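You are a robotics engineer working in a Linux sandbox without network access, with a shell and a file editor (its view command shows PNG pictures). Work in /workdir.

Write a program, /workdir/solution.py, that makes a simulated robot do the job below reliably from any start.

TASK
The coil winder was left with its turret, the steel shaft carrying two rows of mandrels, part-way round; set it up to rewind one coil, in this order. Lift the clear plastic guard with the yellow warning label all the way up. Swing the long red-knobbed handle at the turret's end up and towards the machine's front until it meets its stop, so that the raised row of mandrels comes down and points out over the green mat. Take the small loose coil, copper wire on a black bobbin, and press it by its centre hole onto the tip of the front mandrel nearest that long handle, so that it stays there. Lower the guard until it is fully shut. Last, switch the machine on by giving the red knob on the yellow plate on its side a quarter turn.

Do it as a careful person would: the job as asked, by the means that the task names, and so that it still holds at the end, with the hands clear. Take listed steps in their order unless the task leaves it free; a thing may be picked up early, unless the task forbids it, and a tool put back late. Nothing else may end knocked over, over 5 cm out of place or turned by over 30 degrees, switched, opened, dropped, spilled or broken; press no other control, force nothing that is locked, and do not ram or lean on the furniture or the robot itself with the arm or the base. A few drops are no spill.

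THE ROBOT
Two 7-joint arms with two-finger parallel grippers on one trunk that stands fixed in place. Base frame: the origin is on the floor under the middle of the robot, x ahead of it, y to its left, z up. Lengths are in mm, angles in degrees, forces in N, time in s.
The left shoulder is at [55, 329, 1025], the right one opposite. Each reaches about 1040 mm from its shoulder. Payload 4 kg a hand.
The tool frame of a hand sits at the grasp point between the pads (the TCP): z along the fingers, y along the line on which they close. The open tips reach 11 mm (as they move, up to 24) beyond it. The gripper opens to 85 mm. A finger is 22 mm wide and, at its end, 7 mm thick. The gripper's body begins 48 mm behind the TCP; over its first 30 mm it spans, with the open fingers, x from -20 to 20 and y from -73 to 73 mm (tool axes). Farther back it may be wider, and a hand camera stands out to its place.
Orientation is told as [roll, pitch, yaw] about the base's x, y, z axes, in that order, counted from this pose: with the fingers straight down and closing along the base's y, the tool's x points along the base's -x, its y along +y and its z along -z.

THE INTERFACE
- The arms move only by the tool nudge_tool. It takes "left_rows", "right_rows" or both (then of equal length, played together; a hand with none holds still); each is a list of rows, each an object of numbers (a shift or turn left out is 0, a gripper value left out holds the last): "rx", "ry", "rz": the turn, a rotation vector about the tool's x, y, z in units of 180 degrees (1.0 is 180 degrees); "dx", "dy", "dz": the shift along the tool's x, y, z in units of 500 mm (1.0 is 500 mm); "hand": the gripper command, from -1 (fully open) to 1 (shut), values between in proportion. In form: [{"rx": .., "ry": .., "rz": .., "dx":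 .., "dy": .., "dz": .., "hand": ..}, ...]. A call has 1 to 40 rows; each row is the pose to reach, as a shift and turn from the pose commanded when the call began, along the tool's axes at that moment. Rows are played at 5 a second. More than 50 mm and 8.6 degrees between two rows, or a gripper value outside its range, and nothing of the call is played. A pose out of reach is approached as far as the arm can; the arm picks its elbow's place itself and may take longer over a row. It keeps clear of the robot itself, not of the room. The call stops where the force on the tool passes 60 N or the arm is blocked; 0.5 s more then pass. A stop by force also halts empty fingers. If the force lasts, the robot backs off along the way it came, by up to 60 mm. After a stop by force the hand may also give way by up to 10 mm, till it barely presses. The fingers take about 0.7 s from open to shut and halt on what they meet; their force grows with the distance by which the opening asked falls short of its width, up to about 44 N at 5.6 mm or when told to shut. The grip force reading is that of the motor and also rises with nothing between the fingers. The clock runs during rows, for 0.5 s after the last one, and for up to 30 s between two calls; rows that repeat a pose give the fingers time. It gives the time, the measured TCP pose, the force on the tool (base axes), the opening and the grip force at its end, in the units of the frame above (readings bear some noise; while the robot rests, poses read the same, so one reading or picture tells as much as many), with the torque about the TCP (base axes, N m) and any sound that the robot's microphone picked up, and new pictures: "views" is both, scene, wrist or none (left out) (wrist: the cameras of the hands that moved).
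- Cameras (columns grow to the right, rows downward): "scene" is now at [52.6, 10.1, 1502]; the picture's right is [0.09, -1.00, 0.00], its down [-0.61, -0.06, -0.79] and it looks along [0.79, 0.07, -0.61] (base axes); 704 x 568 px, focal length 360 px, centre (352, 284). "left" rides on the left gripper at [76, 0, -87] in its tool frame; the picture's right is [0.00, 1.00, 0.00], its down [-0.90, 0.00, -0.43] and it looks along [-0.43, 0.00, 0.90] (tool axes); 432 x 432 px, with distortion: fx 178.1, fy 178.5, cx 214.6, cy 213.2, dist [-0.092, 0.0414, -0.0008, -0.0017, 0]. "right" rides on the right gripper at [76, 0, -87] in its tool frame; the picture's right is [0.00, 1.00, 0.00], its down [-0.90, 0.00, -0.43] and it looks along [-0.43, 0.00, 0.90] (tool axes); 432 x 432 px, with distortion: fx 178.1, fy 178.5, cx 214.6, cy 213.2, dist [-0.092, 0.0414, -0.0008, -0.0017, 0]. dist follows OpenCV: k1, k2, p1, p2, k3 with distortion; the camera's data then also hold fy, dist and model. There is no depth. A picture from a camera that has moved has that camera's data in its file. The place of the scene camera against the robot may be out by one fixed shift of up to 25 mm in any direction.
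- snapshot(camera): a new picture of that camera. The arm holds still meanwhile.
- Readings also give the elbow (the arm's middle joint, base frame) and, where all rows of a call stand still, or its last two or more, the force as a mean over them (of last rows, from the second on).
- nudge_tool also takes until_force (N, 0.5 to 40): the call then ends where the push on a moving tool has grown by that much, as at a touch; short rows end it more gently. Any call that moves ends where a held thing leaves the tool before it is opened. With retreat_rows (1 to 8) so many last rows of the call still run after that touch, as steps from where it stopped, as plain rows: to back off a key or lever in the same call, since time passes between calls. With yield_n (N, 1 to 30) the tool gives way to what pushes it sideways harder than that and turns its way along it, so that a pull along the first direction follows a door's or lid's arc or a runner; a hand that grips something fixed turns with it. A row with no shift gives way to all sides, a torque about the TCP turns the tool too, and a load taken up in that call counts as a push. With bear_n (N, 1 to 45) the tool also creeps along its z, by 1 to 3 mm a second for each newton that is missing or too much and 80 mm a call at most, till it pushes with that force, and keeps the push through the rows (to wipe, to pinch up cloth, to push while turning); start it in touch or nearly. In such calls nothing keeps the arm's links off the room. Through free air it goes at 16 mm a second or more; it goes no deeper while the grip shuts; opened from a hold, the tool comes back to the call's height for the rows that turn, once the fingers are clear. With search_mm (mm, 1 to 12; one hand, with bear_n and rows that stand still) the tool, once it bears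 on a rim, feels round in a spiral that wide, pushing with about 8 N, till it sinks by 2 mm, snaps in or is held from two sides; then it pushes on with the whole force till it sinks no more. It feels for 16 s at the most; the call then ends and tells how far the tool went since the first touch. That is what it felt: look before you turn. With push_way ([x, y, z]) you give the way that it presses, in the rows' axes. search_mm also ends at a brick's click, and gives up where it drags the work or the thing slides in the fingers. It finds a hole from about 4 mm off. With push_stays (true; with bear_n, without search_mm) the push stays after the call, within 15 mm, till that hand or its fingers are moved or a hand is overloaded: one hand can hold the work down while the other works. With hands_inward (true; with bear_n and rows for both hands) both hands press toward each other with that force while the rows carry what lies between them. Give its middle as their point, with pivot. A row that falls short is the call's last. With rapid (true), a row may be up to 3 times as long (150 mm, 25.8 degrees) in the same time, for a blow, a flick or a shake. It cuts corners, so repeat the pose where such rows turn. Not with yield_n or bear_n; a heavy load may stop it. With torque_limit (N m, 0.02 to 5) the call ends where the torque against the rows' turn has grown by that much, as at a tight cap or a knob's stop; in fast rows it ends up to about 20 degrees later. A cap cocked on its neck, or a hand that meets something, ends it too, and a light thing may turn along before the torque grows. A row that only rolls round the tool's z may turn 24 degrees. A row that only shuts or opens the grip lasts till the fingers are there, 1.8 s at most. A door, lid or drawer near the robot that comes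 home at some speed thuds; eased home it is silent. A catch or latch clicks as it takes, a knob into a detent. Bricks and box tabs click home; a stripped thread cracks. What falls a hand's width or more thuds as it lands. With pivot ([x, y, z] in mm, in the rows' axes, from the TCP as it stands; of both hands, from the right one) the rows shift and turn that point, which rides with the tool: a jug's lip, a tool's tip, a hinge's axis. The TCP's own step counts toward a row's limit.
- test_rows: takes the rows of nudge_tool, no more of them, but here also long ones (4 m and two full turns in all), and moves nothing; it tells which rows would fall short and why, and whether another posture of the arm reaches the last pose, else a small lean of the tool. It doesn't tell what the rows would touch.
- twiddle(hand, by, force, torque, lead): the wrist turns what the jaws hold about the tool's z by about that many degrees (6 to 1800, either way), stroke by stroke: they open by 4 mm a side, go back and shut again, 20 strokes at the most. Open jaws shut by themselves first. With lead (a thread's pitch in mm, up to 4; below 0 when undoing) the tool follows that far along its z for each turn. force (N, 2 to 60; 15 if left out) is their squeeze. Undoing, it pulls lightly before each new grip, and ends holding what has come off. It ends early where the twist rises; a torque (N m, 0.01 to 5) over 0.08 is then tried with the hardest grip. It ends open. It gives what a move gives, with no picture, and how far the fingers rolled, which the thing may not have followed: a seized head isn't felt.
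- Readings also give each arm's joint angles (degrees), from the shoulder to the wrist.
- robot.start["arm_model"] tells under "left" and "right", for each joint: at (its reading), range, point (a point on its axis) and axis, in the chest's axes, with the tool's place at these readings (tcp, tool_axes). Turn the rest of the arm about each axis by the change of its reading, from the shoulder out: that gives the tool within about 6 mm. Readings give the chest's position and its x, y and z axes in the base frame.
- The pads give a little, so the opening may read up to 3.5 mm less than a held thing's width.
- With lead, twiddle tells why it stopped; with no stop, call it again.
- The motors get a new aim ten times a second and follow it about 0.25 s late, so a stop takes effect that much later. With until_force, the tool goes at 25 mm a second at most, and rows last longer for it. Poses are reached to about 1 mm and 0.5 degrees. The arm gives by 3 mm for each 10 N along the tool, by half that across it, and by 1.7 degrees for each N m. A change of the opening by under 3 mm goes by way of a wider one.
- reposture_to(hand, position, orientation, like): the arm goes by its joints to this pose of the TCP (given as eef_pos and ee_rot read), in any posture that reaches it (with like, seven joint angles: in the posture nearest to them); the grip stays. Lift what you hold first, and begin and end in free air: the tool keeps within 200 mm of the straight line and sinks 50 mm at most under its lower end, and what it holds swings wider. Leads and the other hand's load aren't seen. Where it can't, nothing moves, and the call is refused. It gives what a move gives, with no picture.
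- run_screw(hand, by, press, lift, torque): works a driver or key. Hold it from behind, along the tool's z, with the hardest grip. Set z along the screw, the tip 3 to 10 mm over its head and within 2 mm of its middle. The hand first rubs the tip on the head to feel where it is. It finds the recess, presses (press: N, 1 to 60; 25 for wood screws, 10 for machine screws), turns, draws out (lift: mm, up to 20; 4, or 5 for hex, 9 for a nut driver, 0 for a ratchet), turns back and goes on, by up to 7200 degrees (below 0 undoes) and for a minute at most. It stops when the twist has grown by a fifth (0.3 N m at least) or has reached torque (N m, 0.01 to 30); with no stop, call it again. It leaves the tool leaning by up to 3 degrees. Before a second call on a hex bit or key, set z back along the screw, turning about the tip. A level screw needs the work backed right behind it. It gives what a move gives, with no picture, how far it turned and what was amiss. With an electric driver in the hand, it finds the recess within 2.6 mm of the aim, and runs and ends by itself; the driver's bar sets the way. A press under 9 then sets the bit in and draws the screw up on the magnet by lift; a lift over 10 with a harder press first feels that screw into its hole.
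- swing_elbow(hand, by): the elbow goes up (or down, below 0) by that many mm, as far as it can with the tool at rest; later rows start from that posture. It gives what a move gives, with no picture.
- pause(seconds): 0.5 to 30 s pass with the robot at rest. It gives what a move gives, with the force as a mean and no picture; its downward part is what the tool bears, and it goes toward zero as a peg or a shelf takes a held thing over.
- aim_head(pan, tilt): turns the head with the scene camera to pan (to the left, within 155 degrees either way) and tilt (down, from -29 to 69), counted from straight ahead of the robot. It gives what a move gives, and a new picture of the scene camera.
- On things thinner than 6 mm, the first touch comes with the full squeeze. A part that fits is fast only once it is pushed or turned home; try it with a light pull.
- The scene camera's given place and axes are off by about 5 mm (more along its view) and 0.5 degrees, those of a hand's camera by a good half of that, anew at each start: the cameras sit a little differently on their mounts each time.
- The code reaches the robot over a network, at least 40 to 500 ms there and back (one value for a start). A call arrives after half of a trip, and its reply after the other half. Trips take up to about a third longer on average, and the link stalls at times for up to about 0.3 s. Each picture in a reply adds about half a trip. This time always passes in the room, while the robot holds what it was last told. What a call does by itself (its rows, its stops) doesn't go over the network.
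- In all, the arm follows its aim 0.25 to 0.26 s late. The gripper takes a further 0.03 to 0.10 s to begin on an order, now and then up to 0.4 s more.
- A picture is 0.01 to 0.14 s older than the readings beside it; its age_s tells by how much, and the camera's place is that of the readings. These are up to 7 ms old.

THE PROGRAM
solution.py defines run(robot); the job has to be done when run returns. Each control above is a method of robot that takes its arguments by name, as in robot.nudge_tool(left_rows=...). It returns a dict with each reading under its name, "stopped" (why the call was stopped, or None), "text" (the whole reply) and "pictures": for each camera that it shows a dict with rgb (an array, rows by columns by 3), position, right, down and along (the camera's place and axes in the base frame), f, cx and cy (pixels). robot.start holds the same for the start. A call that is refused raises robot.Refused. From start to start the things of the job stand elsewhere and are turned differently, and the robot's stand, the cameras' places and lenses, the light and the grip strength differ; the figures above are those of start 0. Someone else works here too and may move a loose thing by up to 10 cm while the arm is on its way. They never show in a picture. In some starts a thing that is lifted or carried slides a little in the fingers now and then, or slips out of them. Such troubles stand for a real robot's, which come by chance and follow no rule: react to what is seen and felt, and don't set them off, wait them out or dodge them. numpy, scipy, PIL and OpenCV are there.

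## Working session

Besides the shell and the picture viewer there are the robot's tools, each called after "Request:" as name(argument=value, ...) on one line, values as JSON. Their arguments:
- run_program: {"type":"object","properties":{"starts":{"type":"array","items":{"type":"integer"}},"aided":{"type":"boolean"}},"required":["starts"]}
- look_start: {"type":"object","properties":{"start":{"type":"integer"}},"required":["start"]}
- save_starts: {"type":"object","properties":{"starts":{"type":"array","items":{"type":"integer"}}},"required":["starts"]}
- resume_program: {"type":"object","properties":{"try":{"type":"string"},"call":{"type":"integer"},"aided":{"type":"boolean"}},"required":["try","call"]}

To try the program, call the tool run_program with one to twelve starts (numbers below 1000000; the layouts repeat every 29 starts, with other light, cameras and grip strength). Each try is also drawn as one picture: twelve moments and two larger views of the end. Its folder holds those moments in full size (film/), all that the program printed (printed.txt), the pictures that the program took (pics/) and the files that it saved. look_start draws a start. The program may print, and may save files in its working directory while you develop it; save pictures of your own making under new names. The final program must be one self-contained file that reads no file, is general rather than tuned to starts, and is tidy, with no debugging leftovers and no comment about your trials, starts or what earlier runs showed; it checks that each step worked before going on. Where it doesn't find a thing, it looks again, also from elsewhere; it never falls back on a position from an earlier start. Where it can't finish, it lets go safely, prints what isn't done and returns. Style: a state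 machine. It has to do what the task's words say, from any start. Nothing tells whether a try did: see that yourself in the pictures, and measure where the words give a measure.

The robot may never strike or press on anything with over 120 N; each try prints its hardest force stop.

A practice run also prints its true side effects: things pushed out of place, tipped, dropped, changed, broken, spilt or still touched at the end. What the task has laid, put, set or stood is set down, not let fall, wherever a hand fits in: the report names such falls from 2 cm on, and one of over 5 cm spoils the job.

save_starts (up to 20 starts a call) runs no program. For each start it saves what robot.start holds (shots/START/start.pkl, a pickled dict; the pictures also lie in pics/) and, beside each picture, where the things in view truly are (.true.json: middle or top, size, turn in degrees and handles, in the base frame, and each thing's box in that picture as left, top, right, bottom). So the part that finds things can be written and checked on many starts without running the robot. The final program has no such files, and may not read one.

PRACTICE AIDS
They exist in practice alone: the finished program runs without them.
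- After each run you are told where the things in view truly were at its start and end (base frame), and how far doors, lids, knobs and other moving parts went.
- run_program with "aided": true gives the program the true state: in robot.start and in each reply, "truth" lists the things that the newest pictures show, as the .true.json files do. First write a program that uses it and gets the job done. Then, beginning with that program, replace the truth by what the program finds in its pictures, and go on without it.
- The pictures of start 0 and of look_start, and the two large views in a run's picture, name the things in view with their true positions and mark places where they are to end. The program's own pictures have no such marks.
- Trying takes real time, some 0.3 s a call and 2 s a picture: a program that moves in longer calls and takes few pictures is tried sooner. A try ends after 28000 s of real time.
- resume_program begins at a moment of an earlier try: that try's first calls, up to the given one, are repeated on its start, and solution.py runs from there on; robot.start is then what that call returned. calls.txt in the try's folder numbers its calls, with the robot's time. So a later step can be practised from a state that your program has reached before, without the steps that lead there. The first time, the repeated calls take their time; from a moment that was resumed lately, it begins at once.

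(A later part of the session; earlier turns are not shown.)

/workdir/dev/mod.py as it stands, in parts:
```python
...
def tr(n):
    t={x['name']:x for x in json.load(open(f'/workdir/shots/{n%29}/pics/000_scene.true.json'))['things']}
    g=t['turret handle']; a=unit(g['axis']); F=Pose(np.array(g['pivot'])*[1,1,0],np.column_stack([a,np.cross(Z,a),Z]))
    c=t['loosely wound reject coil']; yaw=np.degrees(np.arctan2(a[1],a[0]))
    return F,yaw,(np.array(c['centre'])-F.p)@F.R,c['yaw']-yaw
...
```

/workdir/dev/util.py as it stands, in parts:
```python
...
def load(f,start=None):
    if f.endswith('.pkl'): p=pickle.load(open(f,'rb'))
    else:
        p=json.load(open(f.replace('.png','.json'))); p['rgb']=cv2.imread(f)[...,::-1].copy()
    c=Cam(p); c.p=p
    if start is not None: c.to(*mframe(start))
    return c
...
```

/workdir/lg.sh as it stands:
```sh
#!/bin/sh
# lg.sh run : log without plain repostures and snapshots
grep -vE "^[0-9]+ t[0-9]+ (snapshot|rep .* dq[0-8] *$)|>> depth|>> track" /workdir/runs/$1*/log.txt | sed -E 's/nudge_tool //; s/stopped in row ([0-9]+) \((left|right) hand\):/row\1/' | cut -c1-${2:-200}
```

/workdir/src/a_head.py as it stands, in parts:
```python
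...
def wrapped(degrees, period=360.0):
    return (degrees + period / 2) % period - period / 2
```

```bash
cd /workdir && awk '/^--- (93|94|95|96|97) /{p=1} /^--- 98 /{p=0} p' runs/013_start2/texts.txt | grep -vE "^right_|chest|head pan" | cut -c1-420; ./lg.sh 013_start10 250 | sed -n '/take_coil/,/press_coil/p' | tail -32; cat runs/013_start1/printed.txt; ls runs/013_start1
```

```text
--- 93 nudge_tool {'left_rows': [{'dx': -0.0018591903732539906, 'dy': -1.3311588886590172e-05, 'dz': 0.0020982137647774465, 'rx': 8.109947276841187e-05, 'ry': 9.331075639489698e-05, 'rz': -4.191270523660968e-05}, {'dx'
time: 210.6
left_eef_pos: [669.5, 231.3, 936.8]
left_ee_rot: [89.9, -0.4, -138.0]
left_force: [0.2, 0.6, -0.5]
left_wrist_torque: [-0.01, 0.02, -0.02]
left_width: 25.9
left_gripper_force: 40.9
left_joint angles: [-26.5, 59.6, -11.9, 109.3, 70.3, -76.3, -97.7]
left_elbow: [380.9, 497.4, 1239.6]
left joints allow a turn about the tool's z of: [290.0, -80.0]
stopped in row 12 (left hand): the force on the tool changed by as much as was asked; the commanded pose now lies on the row's line, as far along as the tool got
--- 94 nudge_tool {'left_rows': [{}, {}, {}, {}], 'bear_n': 22, 'push_way': [-0.6675714227226962, -0.0033611449631545855, 0.7445381778448521], 'search_mm': 7}
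time: 218.0
left_eef_pos: [668.0, 216.5, 936.7]
left_ee_rot: [90.6, -1.1, -135.0]
left_force: [0.9, 0.3, -0.3]
left_mean force: [-1.34, 12.38, 0.17]
left_wrist_torque: [0.01, 0.0, -0.05]
left_width: 25.9
left_gripper_force: 41.3
left_joint angles: [-25.4, 60.0, -14.2, 112.9, 64.3, -76.1, -92.8]
left_elbow: [386.4, 491.6, 1235.8]
left joints allow a turn about the tool's z of: [300.0, -270.0]
the left tool went since the first touch: [-1.1, -14.8, 0.0]
stopped in row 4 (left hand): it sank and bears again, or is held from two sides; the commanded pose is now the measured one
--- 95 nudge_tool {'left_rows': [{'dx': 0.0005246292734528684, 'dy': 0.000190389758166814, 'dz': 0.00017579809259802838, 'rx': 0.001510022365634954, 'ry': -0.005185747197675201, 'rz': 0.0011098596999285898}, {'dx': 0.0
time: 220.8
left_eef_pos: [668.3, 216.5, 936.7]
left_ee_rot: [90.3, -0.8, -135.9]
left_force: [-10.1, 28.1, 3.4]
left_mean force: [-9.56, 27.43, 3.65]
left_wrist_torque: [-0.38, -0.03, 0.2]
left_width: 25.9
left_gripper_force: 40.8
left_joint angles: [-25.6, 59.8, -14.2, 112.1, 65.6, -75.5, -93.6]
left_elbow: [386.9, 493.9, 1235.6]
left joints allow a turn about the tool's z of: [300.0, -270.0]
--- 96 nudge_tool {'left_rows': [{'hand': -0.03529411764705892}, {'hand': -0.03529411764705892}]}
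time: 222.9
left_eef_pos: [668.2, 216.6, 936.6]
left_ee_rot: [90.4, -0.9, -135.7]
left_force: [0.4, 0.2, 0.6]
left_mean force: [-0.02, -0.06, 0.0]
left_wrist_torque: [0.03, 0.0, 0.02]
left_width: 44.9
left_gripper_force: 0.0
left_joint angles: [-25.8, 60.0, -14.5, 112.3, 65.3, -75.5, -93.2]
left_elbow: [389.2, 493.1, 1235.5]
left joints allow a turn about the tool's z of: [300.0, -90.0]
--- 97 nudge_tool {'left_rows': [{'dx': 0.006968432717774053, 'dy': 0.0001595316234319295, 'dz': -0.007170459895918901, 'rx': 0.0, 'ry': 0.0, 'rz': 0.0}, {'dx': 0.013936865435548106, 'dy': 0.000319063246863859, 'dz': -
time: 225.7
left_eef_pos: [670.3, 238.4, 937.0]
left_ee_rot: [89.9, -0.4, -137.8]
left_force: [0.4, 0.1, -0.1]
left_mean force: [-0.27, -0.02, 0.08]
left_wrist_torque: [0.01, 0.03, -0.01]
left_width: 44.9
left_gripper_force: 0.0
left_joint angles: [-28.4, 59.8, -13.5, 108.9, 71.5, -75.0, -97.8]
left_elbow: [377.2, 505.3, 1237.2]
left joints allow a turn about the tool's z of: [290.0, -80.0]
  >> fit (1.1s) [-388.3, 221.6, 719.5] x[0.74, 0.67, 0.0] z[0.0, 0.0, 1.0] misfit 0.11
  >> find_coil (4.1s) ======== -> TAKE_COIL
  >> choose (0.2s) Delivery #0 Delivery(grasp=Grasp(side='left', axis=0, sign=1, tilt=45), roll=array([0., 0., 1.])) merit 19.2 q[61.0, 93.0, 95.0, 86.0, -136.0, 79.0, 72.0]
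  >> fit (0.0s) [-300.5, 328.3, 719.5] x[0.01, 1.0, 0.0] z[0.0, 0.0, 1.0] misfit 0.03
112 t274 left rows9 p[-306.5, 328.1, 748.2] z[0.71, -0.0, -0.7] F[-0.0, -0.3, 0.2] T[-0.01, 0.0, 0.03] w44.6  guard=97.2 handle=0.1 coil=[-300.1, 329.0, 719.0],45.0,0 switch=0.0
  >> fit (0.0s) [-300.5, 328.3, 719.5] x[0.02, 1.0, 0.0] z[0.0, 0.0, 1.0] misfit 0.07
114 t276 left rows2 p[-307.7, 329.2, 747.3] z[0.71, -0.01, -0.71] F[-0.5, -0.2, -0.4] T[0.01, 0.04, 0.01] w44.6  guard=97.2 handle=0.1 coil=[-300.1, 329.0, 719.0],45.0,0 switch=0.0
115 t277 left rows6 p[-307.3, 328.6, 734.5] z[0.71, -0.01, -0.71] F[0.1, -0.4, -0.3] T[-0.03, 0.0, -0.01] w44.6  guard=97.2 handle=0.1 coil=[-300.1, 329.0, 719.0],45.0,0 switch=0.0
116 t279 left rows2 p[-307.5, 328.6, 734.7] z[0.71, -0.01, -0.71] F[-0.3, -0.3, 0.9] T[-0.04, 0.01, 0.03] w26.0  guard=97.2 handle=0.1 coil=[-299.4, 328.3, 720.0],45.0,0 switch=0.0
117 t280 left rows2 p[-307.0, 328.8, 746.8] z[0.71, -0.01, -0.71] F[-0.4, -0.1, 0.2] T[-0.05, 0.04, -0.01] w26.0  guard=97.2 handle=0.1 coil=[-299.4, 328.3, 732.0],45.0,0 switch=0.0
118 t282 left rows6 p[-356.2, 329.4, 796.8] z[0.71, -0.01, -0.71] F[-0.8, -0.1, -0.4] T[0.02, 0.01, -0.01] w26.0  guard=97.2 handle=0.1 coil=[-348.2, 329.1, 782.0],45.0,0 switch=0.0
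  >> fit (0.0s) [-348.9, 327.7, 781.9] x[0.01, 1.0, -0.0] z[0.01, 0.0, 1.0] misfit 0.13
  >> see_grip (0.1s) [-5.4, 1.5, 15.7] x[-0.01, -1.0, -0.01] z[0.71, -0.0, -0.7]
120 t283 left rows5 p[-356.3, 328.5, 850.2] z[0.71, -0.01, -0.71] F[0.2, 0.1, 0.4] T[0.02, -0.01, 0.0] w26.0  guard=97.2 handle=0.1 coil=[-348.2, 327.7, 835.0],45.0,0 switch=0.0
121 t288 left rows19 p[-262.9, 232.6, 936.8] z[0.7, -0.71, -0.01] F[0.6, -0.1, -0.1] T[0.03, -0.0, 0.0] w26.0  guard=97.2 handle=0.1 coil=[-255.1, 217.2, 937.0],95.0,89 switch=0.0
122 t290 left rows5 p[-231.8, 181.1, 937.2] z[0.71, -0.7, 0.01] F[-0.1, 0.3, 0.7] T[0.01, -0.03, 0.03] w26.0  guard=97.2 handle=0.1 coil=[-224.2, 166.2, 937.0],131.0,90 switch=0.0
  >> take_coil (0.4s) ======== -> PRESS_COIL
  >> fit (0.1s) [-225.0, 168.6, 938.2] x[-0.01, -0.01, -1.0] z[0.01, 1.0, -0.01] misfit 0.50
  >> see_grip (0.1s) [-4.1, 0.9, 13.6] x[-0.01, -1.0, -0.01] z[0.72, -0.0, -0.69]
124 t292 left rows6 p[-233.4, 157.6, 935.9] z[0.72, -0.69, 0.01] F[-0.2, 0.5, 0.2] T[-0.03, 0.0, -0.01] w26.0  guard=97.2 handle=0.1 coil=[-224.9, 142.8, 936.0],8.0,90 switch=0.0
125 t293 left rows3 p[-233.5, 156.6, 936.0] z[0.72, -0.69, 0.01] F[-0.1, -0.1, -0.3] T[-0.01, 0.01, 0.02] w26.0  guard=97.2 handle=0.1 coil=[-224.9, 141.4, 936.0],62.0,90 switch=0.0
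126 t296 left rows14 p[-233.1, 149.6, 935.5] z[0.72, -0.69, 0.01] F[-0.8, 0.6, -0.9] T[-0.03, -0.03, 0.01] w26.0 {'until_force': 4} STOP row9 the force on the tool changed by as much as was asked; the commanded pose now lies on the row's line, as far
127 t301 left rows4 p[-235.7, 139.9, 937.3] z[0.75, -0.66, 0.0] F[1.8, 1.3, 0.0] T[-0.03, 0.01, -0.08] w26.0 {'bear_n': 22, 'search_mm': 7} STOP row4 it sank and bears again, or is held from two sides; the commanded pose is now the measured one | sto
128 t304 left rows11 p[-235.6, 137.4, 937.0] z[0.75, -0.66, 0.01] F[3.5, 27.1, 1.3] T[-0.06, 0.0, 0.08] w26.0 {'bear_n': 28} guard=97.2 handle=-0.0 coil=[-226.4, 123.0, 937.0],18.0,89 switch=0.0
129 t307 left rows11 p[-234.7, 131.1, 936.8] z[0.73, -0.68, 0.02] F[1.6, 1.3, -0.5] T[-0.06, 0.0, -0.14] w26.0 {'bear_n': 34} STOP row11 the arm was blocked (hand on something outside); the commanded pose is now the measured one guard=97.2 handle=0.0
130 t311 left rows10 p[-235.4, 130.6, 936.7] z[0.76, -0.65, 0.02] F[2.3, 2.3, 0.1] T[-0.12, 0.01, -0.1] w26.0 {'bear_n': 38} STOP row10 the arm was blocked (hand on something outside); the commanded pose is now the measured one guard=97.2 handle=0.0 
131 t312 left rows2 p[-235.7, 129.3, 936.8] z[0.76, -0.66, 0.01] F[-0.1, 0.9, 0.2] T[-0.01, 0.0, -0.02] w43.8  guard=97.2 handle=0.0 coil=[-226.4, 116.0, 937.0],-135.0,91 switch=0.0
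132 t315 left rows11 p[-235.5, 175.2, 936.3] z[0.76, -0.65, 0.01] F[-0.4, 0.0, -0.3] T[-0.01, -0.01, -0.01] w43.8  guard=97.2 handle=0.0 coil=[-226.4, 116.0, 937.0],-135.0,91 switch=0.0
133 t316 left rows5 p[-274.4, 207.9, 936.3] z[0.76, -0.65, 0.01] F[-0.0, -0.7, 0.5] T[-0.01, 0.02, -0.01] w43.8  guard=97.2 handle=0.0 coil=[-226.4, 116.0, 937.0],-135.0,91 switch=0.0
  >> choose (0.1s) Move #2  merit 40.8 q[110.0, -12.0, -83.0, 78.0, -12.0, 103.0, -161.0]
137 t329 rep left p[-1538.0, -132.0, 1418.0] dq8 want[46.0, -31.0, -59.0, 51.0, -92.0, 109.0, -119.0] got[48.0, -28.0, -65.0, 51.0, -84.0, 104.0, -119.0] 
  >> press_coil (0.9s) ======== -> SHUT_GUARD
Trouble with lifting the guard: the arm was stopped on its way: stopped (right hand): the arm was blocked (hand on something outside); the commanded pose is now the measured one
Trouble with lifting the guard: the arm finds no way there
Trouble with lifting the guard: the arm finds no way there
Not done: lifting the guard; swinging the turret to its stop; finding the coil; taking the coil; pressing the coil onto the mandrel; shutting the guard; switching the machine on; checking the result.
frame [949.7, 36.11, 0.07, 79.33] calls 67 cpu 5
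calls.txt
film
film.png
log.txt
pics
pics.pkl
printed.txt
rep.pkl
solution.py
texts.txt
```

```bash
cd /workdir && python3 - <<'E'
exec(open('/workdir/dev/mod.py').read())
for n in (0,10,13):
    F=tr(n)[0]
    for cam in ('scene','left','right'):
        for t in json.load(open(f'/workdir/shots/{n}/pics/000_{cam}.true.json'))['things']:
            c=t.get('centre',t.get('top',t.get('pivot')))
            print(n,cam,t['name'],None if c is None else (np.array(c)-F.p)@F.R,t.get('size'))
for n in range(29):
    F,yaw,c,cy=tr(n); print(n,F.p[:2],round(yaw),c,round(wrapped(cy,180)))
E
```

```text
0 scene clear winder guard [  20. -175. 1077.] None
0 scene turret handle [  8.  -2. 972.] None
0 scene loosely wound reject coil [-276.  404.  719.] [26.0, 24.0, 19.0]
0 scene sixth side A mandrel [-226.   51. 1083.] [8.0, 19.0]
0 scene main switch [-338. -309.  945.] None
0 scene sixth winding flyer [-226. -178. 1007.] None
0 left clear winder guard [  20. -175. 1077.] None
0 left turret handle [  8.  -2. 972.] None
0 left loosely wound reject coil [-276.  404.  719.] [26.0, 24.0, 19.0]
0 left sixth side A mandrel [-226.   51. 1083.] [8.0, 19.0]
0 left main switch [-338. -309.  945.] None
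0 left sixth winding flyer [-226. -178. 1007.] None
0 right clear winder guard [  20. -175. 1077.] None
0 right turret handle [  8.  -2. 972.] None
0 right loosely wound reject coil [-276.  404.  719.] [26.0, 24.0, 19.0]
0 right sixth side A mandrel [-226.   51. 1083.] [8.0, 19.0]
0 right main switch [-338. -309.  945.] None
0 right sixth winding flyer [-226. -178. 1007.] None
10 scene clear winder guard [  19.8 -175.4 1077. ] None
10 scene turret handle [  7.1  -1.4 972. ] None
10 scene loosely wound reject coil [-280.7  235.5  719. ] [26.0, 24.0, 19.0]
10 scene sixth side A mandrel [-226.3   50.9 1083. ] [8.0, 19.0]
10 scene main switch [-338.7 -309.   945. ] None
10 scene sixth winding flyer [-226.3 -176.8 1007. ] None
10 scene fifth winding flyer [-126.6 -177.5 1007. ] None
10 scene fourth winding flyer [ -26.2 -177.5 1007. ] None
10 scene coil winder cord [-338.  -742.5  779. ] None
10 scene low wire spool [-226.3 -714.2  764. ] [92.0, 92.0, 100.0]
10 scene coil winder plug [-370.5 -891.   950. ] [36.0, 40.0, 43.0]
10 left clear winder guard [  19.8 -175.4 1077. ] None
10 left turret handle [  7.1  -1.4 972. ] None
10 left loosely wound reject coil [-280.7  235.5  719. ] [26.0, 24.0, 19.0]
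10 left sixth side A mandrel [-226.3   50.9 1083. ] [8.0, 19.0]
10 left main switch [-338.7 -309.   945. ] None
10 left sixth winding flyer [-226.3 -176.8 1007. ] None
10 left fifth winding flyer [-126.6 -177.5 1007. ] None
10 left fourth winding flyer [ -26.2 -177.5 1007. ] None
10 left coil winder cord [-338.  -742.5  779. ] None
10 left low wire spool [-226.3 -714.2  764. ] [92.0, 92.0, 100.0]
10 left coil winder plug [-370.5 -891.   950. ] [36.0, 40.0, 43.0]
10 right clear winder guard [  19.8 -175.4 1077. ] None
10 right turret handle [  7.1  -1.4 972. ] None
10 right loosely wound reject coil [-280.7  235.5  719. ] [26.0, 24.0, 19.0]
10 right sixth side A mandrel [-226.3   50.9 1083. ] [8.0, 19.0]
10 right main switch [-338.7 -309.   945. ] None
10 right sixth winding flyer [-226.3 -176.8 1007. ] None
10 right fifth winding flyer [-126.6 -177.5 1007. ] None
10 right fourth winding flyer [ -26.2 -177.5 1007. ] None
10 right coil winder cord [-338.  -742.5  779. ] None
10 right low wire spool [-226.3 -714.2  764. ] [92.0, 92.0, 100.0]
10 right coil winder plug [-370.5 -891.   950. ] [36.0, 40.0, 43.0]
13 scene clear winder guard [  19.8 -173.9 1077. ] None
13 scene turret handle [  7.8  -0.7 972. ] None
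13 scene loosely wound reject coil [-287.1  323.9  719. ] [26.0, 24.0, 19.0]
13 scene sixth side A mandrel [-226.3   50.9 1083. ] [8.0, 19.0]
13 scene main switch [-338.  -308.3  945. ] None
13 scene sixth winding flyer [-226.3 -176.8 1007. ] None
13 scene fifth winding flyer [-125.9 -176.8 1007. ] None
13 scene fourth winding flyer [ -26.9 -176.8 1007. ] None
13 scene empty bobbin [-173.2  -92.6  831. ] [26.0, 24.0, 19.0]
13 scene empty bobbin [-149.2 -120.9  809. ] [26.0, 24.0, 19.0]
13 left clear winder guard [  19.8 -173.9 1077. ] None
13 left turret handle [  7.8  -0.7 972. ] None
13 left loosely wound reject coil [-287.1  323.9  719. ] [26.0, 24.0, 19.0]
13 left sixth side A mandrel [-226.3   50.9 1083. ] [8.0, 19.0]
13 left main switch [-338.  -308.3  945. ] None
13 left sixth winding flyer [-226.3 -176.8 1007. ] None
13 left fifth winding flyer [-125.9 -176.8 1007. ] None
13 left fourth winding flyer [ -26.9 -176.8 1007. ] None
13 left empty bobbin [-173.2  -92.6  831. ] [26.0, 24.0, 19.0]
13 left empty bobbin [-149.2 -120.9  809. ] [26.0, 24.0, 19.0]
13 right clear winder guard [  19.8 -173.9 1077. ] None
13 right turret handle [  7.8  -0.7 972. ] None
13 right loosely wound reject coil [-287.1  323.9  719. ] [26.0, 24.0, 19.0]
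13 right sixth side A mandrel [-226.3   50.9 1083. ] [8.0, 19.0]
13 right main switch [-338.  -308.3  945. ] None
13 right sixth winding flyer [-226.3 -176.8 1007. ] None
13 right fifth winding flyer [-125.9 -176.8 1007. ] None
13 right fourth winding flyer [ -26.9 -176.8 1007. ] None
13 right empty bobbin [-173.2  -92.6  831. ] [26.0, 24.0, 19.0]
13 right empty bobbin [-149.2 -120.9  809. ] [26.0, 24.0, 19.0]
0 [900.  34.] 0 [-276.  404.  719.] -62
1 [950.  34.] 0 [-280.  380.  719.] 51
2 [900.  84.] 0 [-283.  232.  719.] 43
3 [900.  84.] 0 [-276.  326.  719.] -44
4 [900.  34.] 0 [-294.  369.  719.] 73
5 [900. 134.] 0 [-313.  124.  719.] 27
6 [900.  84.] 0 [-313.  357.  719.] 9
7 [900.  84.] 0 [-316.  391.  719.] 36
8 [900.  34.] 0 [-304.  270.  719.] 71
9 [950.  34.] 0 [-287.  289.  719.] 23
10 [ 731. -542.] -45 [-280.7  235.5  719. ] -79
11 [950.  84.] 0 [-277.  325.  719.] -40
12 [900.  84.] 0 [-317.  343.  719.] 80
13 [ 660. -613.] -45 [-287.1  323.9  719. ] 51
14 [900.  84.] 0 [-312.  169.  719.] 55
15 [950. 134.] 0 [-279.  288.  719.] 38
16 [950. 134.] 0 [-307.  227.  719.] 5
17 [950. 134.] 0 [-309.  295.  719.] -61
18 [900. 134.] 0 [-299.  263.  719.] 47
19 [900.  84.] 0 [-276.  294.  719.] -25
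20 [950. 134.] 0 [-279.  335.  719.] -25
21 [900. 134.] 0 [-298.  415.  719.] 70
22 [900.  34.] 0 [-294.  312.  719.] -11
23 [950.  84.] 0 [-310.  413.  719.] -41
24 [900. 134.] 0 [-296.  258.  719.] 0
25 [900. 134.] 0 [-285.  249.  719.] 17
26 [900. 134.] 0 [-312.  310.  719.] 19
27 [950.  34.] 0 [-312.  193.  719.] -77
28 [950.  84.] 0 [-288.  329.  719.] -32
```

```bash
cd /workdir && sed -n 90,100p runs/013_start2/calls.txt | cut -c1-200; cat > solution.py <<'E'
import numpy as np
def run(robot):
    def show(tag, r):
        print(tag, r["time"], r["left_eef_pos"], r["left_ee_rot"], r["left_force"], r["left_width"], r["left_joint angles"], r["stopped"])
    show("start", robot.start)
    show("pause", robot.pause(seconds=1))
    show("pause", robot.pause(seconds=1))
    show("still", robot.nudge_tool(left_rows=[{}]*3))
    show("open", robot.nudge_tool(left_rows=[{"hand": -0.035}]*2))
    show("still", robot.nudge_tool(left_rows=[{}]*3))
    for i in range(8):
        show("back1", robot.nudge_tool(left_rows=[{"dx": 0.0014*(1 if i<2 else 5), "dz": -0.0014*(1 if i<2 else 5)}]*3))
E
```

```text
90 204.6 s snapshot
91 206.4 s nudge_tool
92 207.6 s nudge_tool
93 210.6 s nudge_tool
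94 218.0 s nudge_tool
95 220.8 s nudge_tool
96 222.9 s nudge_tool
97 225.7 s nudge_tool
98 227.4 s nudge_tool
99 230.4 s reposture_to
100 232.9 s reposture_to
```

Request:
resume_program(try="013_start2", call=95, aided=true)

```text
start 2: the program ran to its end; ended at 238 s after 13 calls; force stops 0; side effects: none; picture: runs/015_start2/film.png
truly, at the start (base frame, mm): clear winder guard middle [920.0, -91.0, 1077.0], turned to -0.0 degrees (shut 0.0, open 100.0); turret handle middle [908.0, 82.0, 972.0], turned to 80.0 degrees (shut 0.0, open 180.0); loosely wound reject coil middle [617.0, 316.0, 719.0], turned 43.0 degrees; sixth side A mandrel top [674.0, 135.0, 1083.0], turned -180.0 degrees; main switch middle [562.0, -225.0, 945.0], turned to 0.0 degrees (shut 0.0, open 90.0); sixth winding flyer middle [674.0, -94.0, 1007.0], turned to 0.0 degrees (shut 0.0, open 360.0)
truly, at the end (base frame, mm): clear winder guard middle [920.0, -186.0, 1247.0], turned to 100.0 degrees (shut 0.0, open 100.0); turret handle middle [908.0, 83.0, 973.0], turned to -0.0 degrees (shut 0.0, open 180.0); loosely wound reject coil middle [674.0, 201.0, 937.0], turned -90.0 degrees; sixth side A mandrel top [674.0, 202.0, 941.0], turned -180.0 degrees; main switch middle [562.0, -225.0, 945.0], turned to 0.0 degrees (shut 0.0, open 90.0); empty bobbin middle [670.0, 153.0, 812.0], turned -86.0 degrees; empty bobbin middle [695.0, 150.0, 809.0], turned 0.0 degrees; empty bobbin middle [722.0, 156.0, 812.0], turned 179.0 degrees; empty bobbin middle [729.0, 119.0, 829.0], turned 170.0 degrees; empty bobbin middle [746.0, 150.0, 812.0], turned -101.0 degrees; empty bobbin middle [725.0, 130.0, 812.0], turned -71.0 degrees; empty bobbin middle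 [768.0, 151.0, 812.0], turned -105.0 degrees; empty bobbin middle [760.0, 120.0, 809.0], turned 44.0 degrees; empty bobbin middle [813.0, 153.0, 829.0], turned -45.0 degrees; empty bobbin middle [796.0, 148.0, 812.0], turned 12.0 degrees; empty bobbin middle [784.0, 121.0, 812.0], turned -88.0 degrees
truly, parts that move: clear winder guard turns from 0 (shut) to 100 (open) degrees: -0 at the start, -0 to 100 on the way, 100 at the end; turret handle turns from 0 (shut) to 180 (open) degrees: 80 at the start, 0 to 80 on the way, -0 at the end; main switch turns from 0 (shut) to 90 (open) degrees: 0 at the start, 0 to 0 on the way, 0 at the end; sixth winding flyer turns from 0 (shut) to 360 (open) degrees: 0 at the start, 0 to 0 on the way, 0 at the end; fifth winding flyer turns from 0 (shut) to 360 (open) degrees: 0 at the start, 0 to 0 on the way, 0 at the end; fourth winding flyer turns from 0 (shut) to 360 (open) degrees: 0 at the start, 0 to 0 on the way, 0 at the end; third winding flyer turns from 0 (shut) to 360 (open) degrees: 0 at the start, 0 to 0 on the way, 0 at the end; second winding flyer turns from 0 (shut) to 360 (open) degrees: 0 at the start, 0 to 0 on the way, 0 at the end
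start 220.8 [668.4, 216.5, 936.8] [90.3, -0.8, -135.9] [-10.6, 27.6, 3.6] 26.1 [-25.6, 59.8, -14.2, 112.1, 65.6, -75.5, -93.6] None
pause 222.5 [668.4, 216.5, 936.7] [90.3, -0.8, -135.9] [-9.4, 28.2, 3.9] 26.1 [-25.6, 59.8, -14.2, 112.1, 65.6, -75.4, -93.6] None
pause 224.1 [668.4, 216.5, 936.7] [90.3, -0.8, -135.9] [-10.1, 28.1, 3.5] 26.1 [-25.6, 59.9, -14.2, 112.1, 65.6, -75.4, -93.6] None
still 225.3 [668.4, 216.5, 936.7] [90.3, -0.8, -135.9] [-10.3, 28.8, 3.7] 26.1 [-25.6, 59.9, -14.2, 112.1, 65.6, -75.4, -93.6] None
open 227.4 [668.3, 216.6, 936.7] [90.4, -0.9, -135.7] [0.2, -0.4, 0.1] 43.5 [-25.8, 60.0, -14.5, 112.3, 65.3, -75.4, -93.2] None
still 228.6 [668.3, 216.6, 936.7] [90.4, -0.9, -135.7] [-0.5, 0.6, -0.4] 43.5 [-25.8, 60.0, -14.5, 112.3, 65.3, -75.4, -93.2] None
back1 229.8 [667.8, 204.4, 939.5] [91.0, -0.8, -137.5] [1.1, 2.7, 1.1] 44.2 [-25.2, 60.3, -15.2, 111.3, 66.4, -75.2, -93.8] None
back1 231.1 [667.2, 200.3, 938.6] [90.5, -0.7, -137.7] [-6.1, 8.4, 4.5] 44.4 [-24.8, 60.0, -15.2, 111.4, 66.3, -74.7, -93.8] None
back1 232.3 [669.0, 200.0, 938.7] [90.2, -0.5, -137.9] [-1.2, 0.2, 2.7] 44.0 [-24.7, 59.8, -15.2, 111.0, 66.6, -74.2, -94.3] None
back1 233.5 [668.6, 203.0, 938.9] [90.1, -0.4, -138.1] [0.8, -1.8, 2.7] 44.0 [-25.1, 59.7, -15.0, 110.9, 67.2, -74.2, -94.7] None
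back1 234.8 [669.3, 209.1, 938.7] [90.1, -0.5, -138.0] [-0.3, -0.6, 2.4] 44.0 [-25.7, 59.7, -14.8, 110.5, 68.0, -74.2, -95.3] None
back1 236.0 [669.6, 213.6, 938.8] [90.1, -0.5, -138.0] [-0.5, -1.1, 2.6] 44.0 [-26.1, 59.7, -14.6, 110.2, 68.6, -74.4, -95.8] None
back1 237.2 [669.3, 220.3, 936.7] [89.9, -0.6, -137.9] [-0.6, 0.5, -0.2] 43.7 [-26.7, 59.9, -14.3, 110.0, 69.3, -74.4, -96.1] None
back1 238.4 [670.1, 225.3, 936.6] [89.9, -0.5, -137.9] [0.4, -0.2, -0.3] 43.7 [-27.2, 59.9, -14.1, 109.6, 69.9, -74.5, -96.7] None
```

```bash
cd /workdir && for s in 11 10 13 15 5; do echo == $s; ./lg.sh 013_start$s/ 230 | grep -E "right rows" | sed -E 's/handle=.*//' ; done; grep -n "stopped" runs/013_start11/texts.txt | cut -c1-250
```

```text
== 11
== 10
== 13
== 15
== 5
527:stopped in row 13 (right hand): the held thing left the tool; the commanded pose is now the measured one
2164:stopped in row 11 (left hand): the force on the tool changed by as much as was asked; the commanded pose now lies on the row's line, as far along as the tool got
2190:stopped in row 4 (left hand): it sank and bears again, or is held from two sides; the commanded pose is now the measured onegrep: /workdir/runs/013_start11/*/log.txt: No such file or directory
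grep: /workdir/runs/013_start10/*/log.txt: No such file or directory
grep: /workdir/runs/013_start13/*/log.txt: No such file or directory
grep: /workdir/runs/013_start15/*/log.txt: No such file or directory
grep: /workdir/runs/013_start5/*/log.txt: No such file or directory
```

```bash
cd /workdir && for s in 11 10 13 15 5; do echo == $s; grep -E "right rows" runs/013_start$s/log.txt | sed -E 's/handle=.*//; s/nudge_tool right //' | cut -c1-230 ; done
```

```text
== 11
22 t54 rows2 p[-783.2, -693.9, 1194.2] z[0.0, -0.0, -1.0] F[-0.1, -0.3, 0.6] T[-0.01, -0.03, 0.03] w28.0  guard=-0.0 
28 t71 rows18 p[-143.9, -173.3, 1128.3] z[0.79, 0.0, -0.62] F[1.0, -0.1, -0.5] T[-0.01, 0.02, -0.01] w28.0  guard=-0.0 
29 t72 rows2 p[-143.6, -172.7, 1128.5] z[0.79, 0.0, -0.62] F[1.5, 1.1, -0.4] T[0.13, 0.01, 0.13] w9.9  guard=-0.0 
30 t76 rows36 p[-142.2, -215.6, 1211.0] z[0.8, 0.41, -0.44] F[0.0, -0.9, 0.3] T[0.05, 0.02, 0.04] w0.0  STOP stopped in row 13 (right hand): the held thing left the tool; the commanded pose is now the measured one guard=9.5 
31 t82 rows25 p[-142.3, -328.3, 1237.1] z[0.79, 0.6, 0.14] F[1.0, -0.5, -0.9] T[-0.01, -0.0, -0.04] w0.0  guard=5.6 
32 t84 rows2 p[-142.4, -328.2, 1237.2] z[0.79, 0.6, 0.14] F[0.6, 1.4, 0.3] T[-0.03, 0.01, -0.03] w27.7  guard=5.6 
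33 t88 rows16 p[-284.4, -388.1, 1248.0] z[0.79, 0.6, 0.15] F[-0.1, 0.1, -0.5] T[0.02, -0.01, 0.0] w27.7  guard=5.6 
53 t145 rows18 p[-143.7, -174.3, 1135.1] z[0.79, 0.04, -0.61] F[1.0, 0.3, -0.3] T[0.0, -0.02, 0.0] w27.7  guard=5.6 
54 t147 rows2 p[-143.8, -173.0, 1134.8] z[0.79, 0.03, -0.61] F[1.1, 2.8, 0.1] T[0.08, 0.14, -0.12] w9.4  guard=5.4 
55 t155 rows35 p[-142.9, -315.2, 1238.5] z[0.77, 0.62, 0.14] F[6.2, 15.0, 1.2] T[0.0, -0.07, 0.09] w10.0  guard=93.7 
56 t158 rows9 p[-143.4, -328.7, 1236.3] z[0.79, 0.6, 0.15] F[7.1, 16.7, 1.5] T[-0.09, -0.06, 0.16] w10.0  guard=100.0 
57 t160 rows2 p[-143.2, -328.4, 1236.3] z[0.79, 0.6, 0.15] F[0.5, 0.1, 1.1] T[0.01, -0.02, -0.02] w27.8  guard=100.0 
58 t164 rows16 p[-286.4, -401.2, 1248.1] z[0.8, 0.58, 0.15] F[0.7, -0.9, 0.1] T[-0.0, 0.02, -0.02] w27.8  guard=100.0 
143 t388 rows18 p[-143.7, -322.0, 1239.4] z[0.79, 0.61, 0.11] F[-0.5, 0.7, 0.8] T[0.01, 0.04, -0.02] w27.8  guard=100.0 
144 t390 rows2 p[-143.3, -321.7, 1238.9] z[0.79, 0.61, 0.11] F[-0.7, 0.8, 0.0] T[-0.14, 0.09, -0.01] w10.2  guard=100.0 
145 t398 rows36 p[-143.4, -172.9, 1128.9] z[0.79, -0.03, -0.61] F[1.9, 4.3, 5.2] T[0.18, 0.07, -0.12] w10.2  | heard: thud guard=-0.0 
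146 t401 rows2 p[-143.4, -173.0, 1128.1] z[0.79, -0.03, -0.62] F[-0.4, -0.2, 0.0] T[0.02, -0.03, -0.01] w27.6  guard=-0.0 
147 t405 rows16 p[-285.3, -150.7, 1178.3] z[0.79, -0.0, -0.62] F[-0.2, -0.6, -0.3] T[-0.02, -0.01, 0.01] w27.6  guard=-0.0 
== 10
24 t49 rows2 p[-355.1, -458.3, 1195.2] z[-0.0, 0.0, -1.0] F[0.0, 0.1, 0.0] T[-0.04, 0.01, 0.01] w27.6  guard=-0.0 
32 t70 rows18 p[-142.6, -174.4, 1127.5] z[0.79, -0.0, -0.62] F[-0.4, 0.2, 0.1] T[-0.02, -0.01, -0.01] w27.6  guard=-0.0 
33 t72 rows2 p[-142.7, -175.9, 1127.8] z[0.79, -0.01, -0.62] F[-0.6, -2.8, 1.1] T[0.01, -0.06, -0.01] w9.8  guard=-0.0 
34 t79 rows36 p[-143.2, -319.3, 1239.1] z[0.77, 0.62, 0.15] F[-0.9, 15.5, -9.3] T[-0.04, -0.18, -0.1] w9.8  guard=97.1 
35 t81 rows2 p[-143.2, -319.4, 1239.3] z[0.77, 0.62, 0.15] F[1.1, 0.1, -0.2] T[0.05, -0.04, -0.02] w27.8  guard=97.2 
36 t85 rows16 p[-286.0, -384.6, 1253.3] z[0.8, 0.59, 0.1] F[0.8, -0.6, 0.4] T[-0.01, -0.01, 0.0] w27.8  guard=97.2 
149 t358 rows18 p[-142.4, -322.2, 1239.1] z[0.79, 0.61, 0.11] F[-0.1, 0.4, -0.4] T[-0.02, -0.02, 0.02] w27.8  guard=97.2 
150 t359 rows2 p[-142.4, -322.2, 1239.1] z[0.79, 0.61, 0.11] F[0.2, -0.2, 0.5] T[-0.13, -0.06, -0.03] w9.9  guard=97.2 
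151 t367 rows36 p[-142.0, -175.2, 1132.4] z[0.8, -0.03, -0.6] F[-2.0, -4.1, 16.1] T[-0.03, -0.24, -0.06] w9.9  guard=-0.0 
152 t369 rows6 p[-142.0, -175.2, 1131.4] z[0.8, -0.04, -0.59] F[-2.6, -3.8, 29.2] T[-0.04, -0.59, -0.13] w9.9  guard=-0.0 
153 t371 rows2 p[-142.0, -175.2, 1131.4] z[0.8, -0.04, -0.59] F[-0.4, 0.1, 0.3] T[-0.01, 0.02, 0.0] w27.9  guard=-0.0 
154 t375 rows16 p[-285.6, -148.0, 1174.2] z[0.76, 0.02, -0.65] F[0.4, -0.5, -0.7] T[-0.04, -0.01, -0.01] w27.9  guard=-0.0 
167 t408 rows2 p[-354.1, -457.6, 1194.6] z[-0.0, -0.0, -1.0] F[0.4, -0.1, 0.3] T[-0.01, -0.01, -0.01] w47.5  guard=-0.0 
172 t420 rows9 p[-354.3, -309.2, 957.5] z[0.38, -0.0, -0.93] F[0.1, -0.2, 0.1] T[0.01, -0.01, 0.02] w47.5  guard=-0.0 
173 t421 rows2 p[-354.3, -309.7, 957.6] z[0.38, -0.0, -0.93] F[1.0, -2.3, 0.0] T[-0.02, -0.12, 0.02] w32.0  guard=-0.0 
174 t429 rows35 p[-354.1, -321.1, 944.1] z[0.38, 0.92, 0.08] F[-3.1, -2.4, 3.8] T[-0.49, -0.02, 0.02] w32.3  | heard: click guard=-0.0 
175 t430 rows2 p[-354.1, -321.1, 944.1] z[0.38, 0.92, 0.08] F[-0.1, 0.0, 0.6] T[-0.02, 0.02, 0.0] w48.3  guard=-0.0 
176 t432 rows7 p[-390.1, -352.2, 940.7] z[0.37, 0.92, 0.09] F[-0.3, 0.0, -0.3] T[0.02, -0.01, 0.0] w48.3  guard=-0.0 
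== 13
17 t33 rows2 p[-330.4, -227.4, 1195.3] z[-0.0, 0.0, -1.0] F[0.1, -0.2, 0.1] T[-0.01, -0.01, -0.02] w27.7  guard=-0.0 
24 t51 rows18 p[-142.5, -173.5, 1126.9] z[0.79, -0.0, -0.62] F[0.3, -0.7, 0.4] T[0.01, -0.01, -0.01] w27.7  guard=-0.0 
25 t52 rows2 p[-142.5, -173.5, 1126.8] z[0.79, -0.0, -0.62] F[0.1, -0.2, -0.3] T[0.01, 0.03, -0.01] w10.1  guard=-0.0 
26 t60 rows36 p[-142.7, -319.4, 1238.8] z[0.77, 0.61, 0.15] F[1.4, 11.5, 3.9] T[-0.02, -0.33, 0.34] w10.1  guard=99.5 
27 t62 rows2 p[-142.7, -319.5, 1238.7] z[0.77, 0.62, 0.15] F[-0.4, 0.5, -0.3] T[-0.01, -0.01, -0.01] w27.5  guard=99.5 
28 t66 rows16 p[-286.8, -385.7, 1257.1] z[0.8, 0.59, 0.09] F[0.4, -0.6, -0.4] T[-0.02, 0.01, 0.0] w27.5  guard=99.5 
== 15
24 t56 rows2 p[-681.9, -678.2, 1194.8] z[0.0, 0.0, -1.0] F[-0.1, -0.6, 0.4] T[-0.0, 0.01, -0.01] w28.2  guard=-0.0 
31 t77 rows18 p[-142.1, -173.5, 1128.4] z[0.79, 0.0, -0.61] F[-0.3, 0.2, 0.8] T[0.02, 0.0, -0.02] w28.2  guard=-0.0 
32 t79 rows2 p[-142.1, -173.7, 1128.5] z[0.79, 0.0, -0.61] F[-0.2, -1.0, -0.4] T[0.01, -0.03, -0.1] w10.1  guard=-0.0 
33 t87 rows36 p[-141.6, -313.5, 1238.9] z[0.78, 0.61, 0.16] F[10.4, 15.9, -1.8] T[0.13, -0.31, 0.02] w10.1  guard=94.3 
34 t89 rows9 p[-142.1, -325.6, 1237.5] z[0.79, 0.6, 0.15] F[14.7, 19.7, -0.7] T[-0.16, -0.25, 0.16] w10.1  guard=100.0 
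35 t92 rows2 p[-142.1, -325.6, 1237.6] z[0.79, 0.6, 0.15] F[-1.0, -0.4, -0.1] T[-0.01, -0.0, -0.03] w27.6  guard=100.0 
36 t96 rows16 p[-289.6, -401.0, 1249.9] z[0.8, 0.58, 0.12] F[0.2, -0.5, -0.2] T[-0.02, 0.03, 0.01] w27.6  guard=100.0 
133 t313 rows18 p[-143.0, -320.3, 1238.6] z[0.79, 0.61, 0.11] F[-0.1, 0.3, 0.6] T[-0.0, 0.02, 0.01] w27.6  guard=100.0 
134 t315 rows2 p[-143.1, -320.4, 1239.0] z[0.79, 0.61, 0.11] F[0.1, 0.4, 1.3] T[0.16, 0.03, 0.0] w9.9  guard=100.0 
135 t323 rows36 p[-143.2, -173.5, 1127.9] z[0.79, -0.02, -0.61] F[0.7, 2.3, 5.3] T[0.26, -0.02, -0.03] w9.9  | heard: thud guard=-0.0 
136 t324 rows2 p[-143.2, -173.5, 1127.8] z[0.79, -0.02, -0.61] F[-0.2, -0.3, 0.0] T[-0.0, 0.02, -0.01] w27.8  guard=-0.0 
137 t328 rows16 p[-285.0, -148.3, 1178.4] z[0.79, -0.01, -0.61] F[0.7, -0.2, -0.3] T[0.0, -0.02, 0.0] w27.8  guard=-0.0 
== 5
26 t60 rows2 p[-872.9, -764.8, 1195.1] z[0.0, 0.0, -1.0] F[0.4, 0.6, -0.1] T[0.03, -0.02, 0.01] w28.1  guard=-0.0 
35 t85 rows18 p[-145.4, -174.7, 1129.7] z[0.79, -0.0, -0.62] F[-0.0, -0.2, -0.5] T[0.02, -0.02, 0.0] w28.1  guard=-0.0 
36 t86 rows2 p[-145.4, -175.1, 1129.9] z[0.79, -0.0, -0.62] F[-0.8, -1.0, 0.3] T[-0.13, 0.04, -0.17] w9.6  guard=-0.0 
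37 t94 rows36 p[-145.3, -312.0, 1239.1] z[0.77, 0.62, 0.15] F[2.0, 15.1, 1.0] T[0.01, -0.33, 0.06] w9.6  guard=92.7 
38 t96 rows10 p[-145.4, -327.7, 1237.5] z[0.78, 0.61, 0.15] F[-1.6, 16.2, 1.9] T[-0.13, -0.24, 0.32] w9.6  guard=100.0 
39 t98 rows2 p[-145.3, -328.6, 1237.5] z[0.78, 0.61, 0.15] F[0.2, 0.3, -0.3] T[-0.01, 0.03, -0.02] w27.7  guard=100.0 
40 t102 rows16 p[-281.4, -398.7, 1247.3] z[0.81, 0.57, 0.13] F[0.3, 0.6, -0.6] T[0.01, 0.02, -0.03] w27.7  guard=100.0 
```

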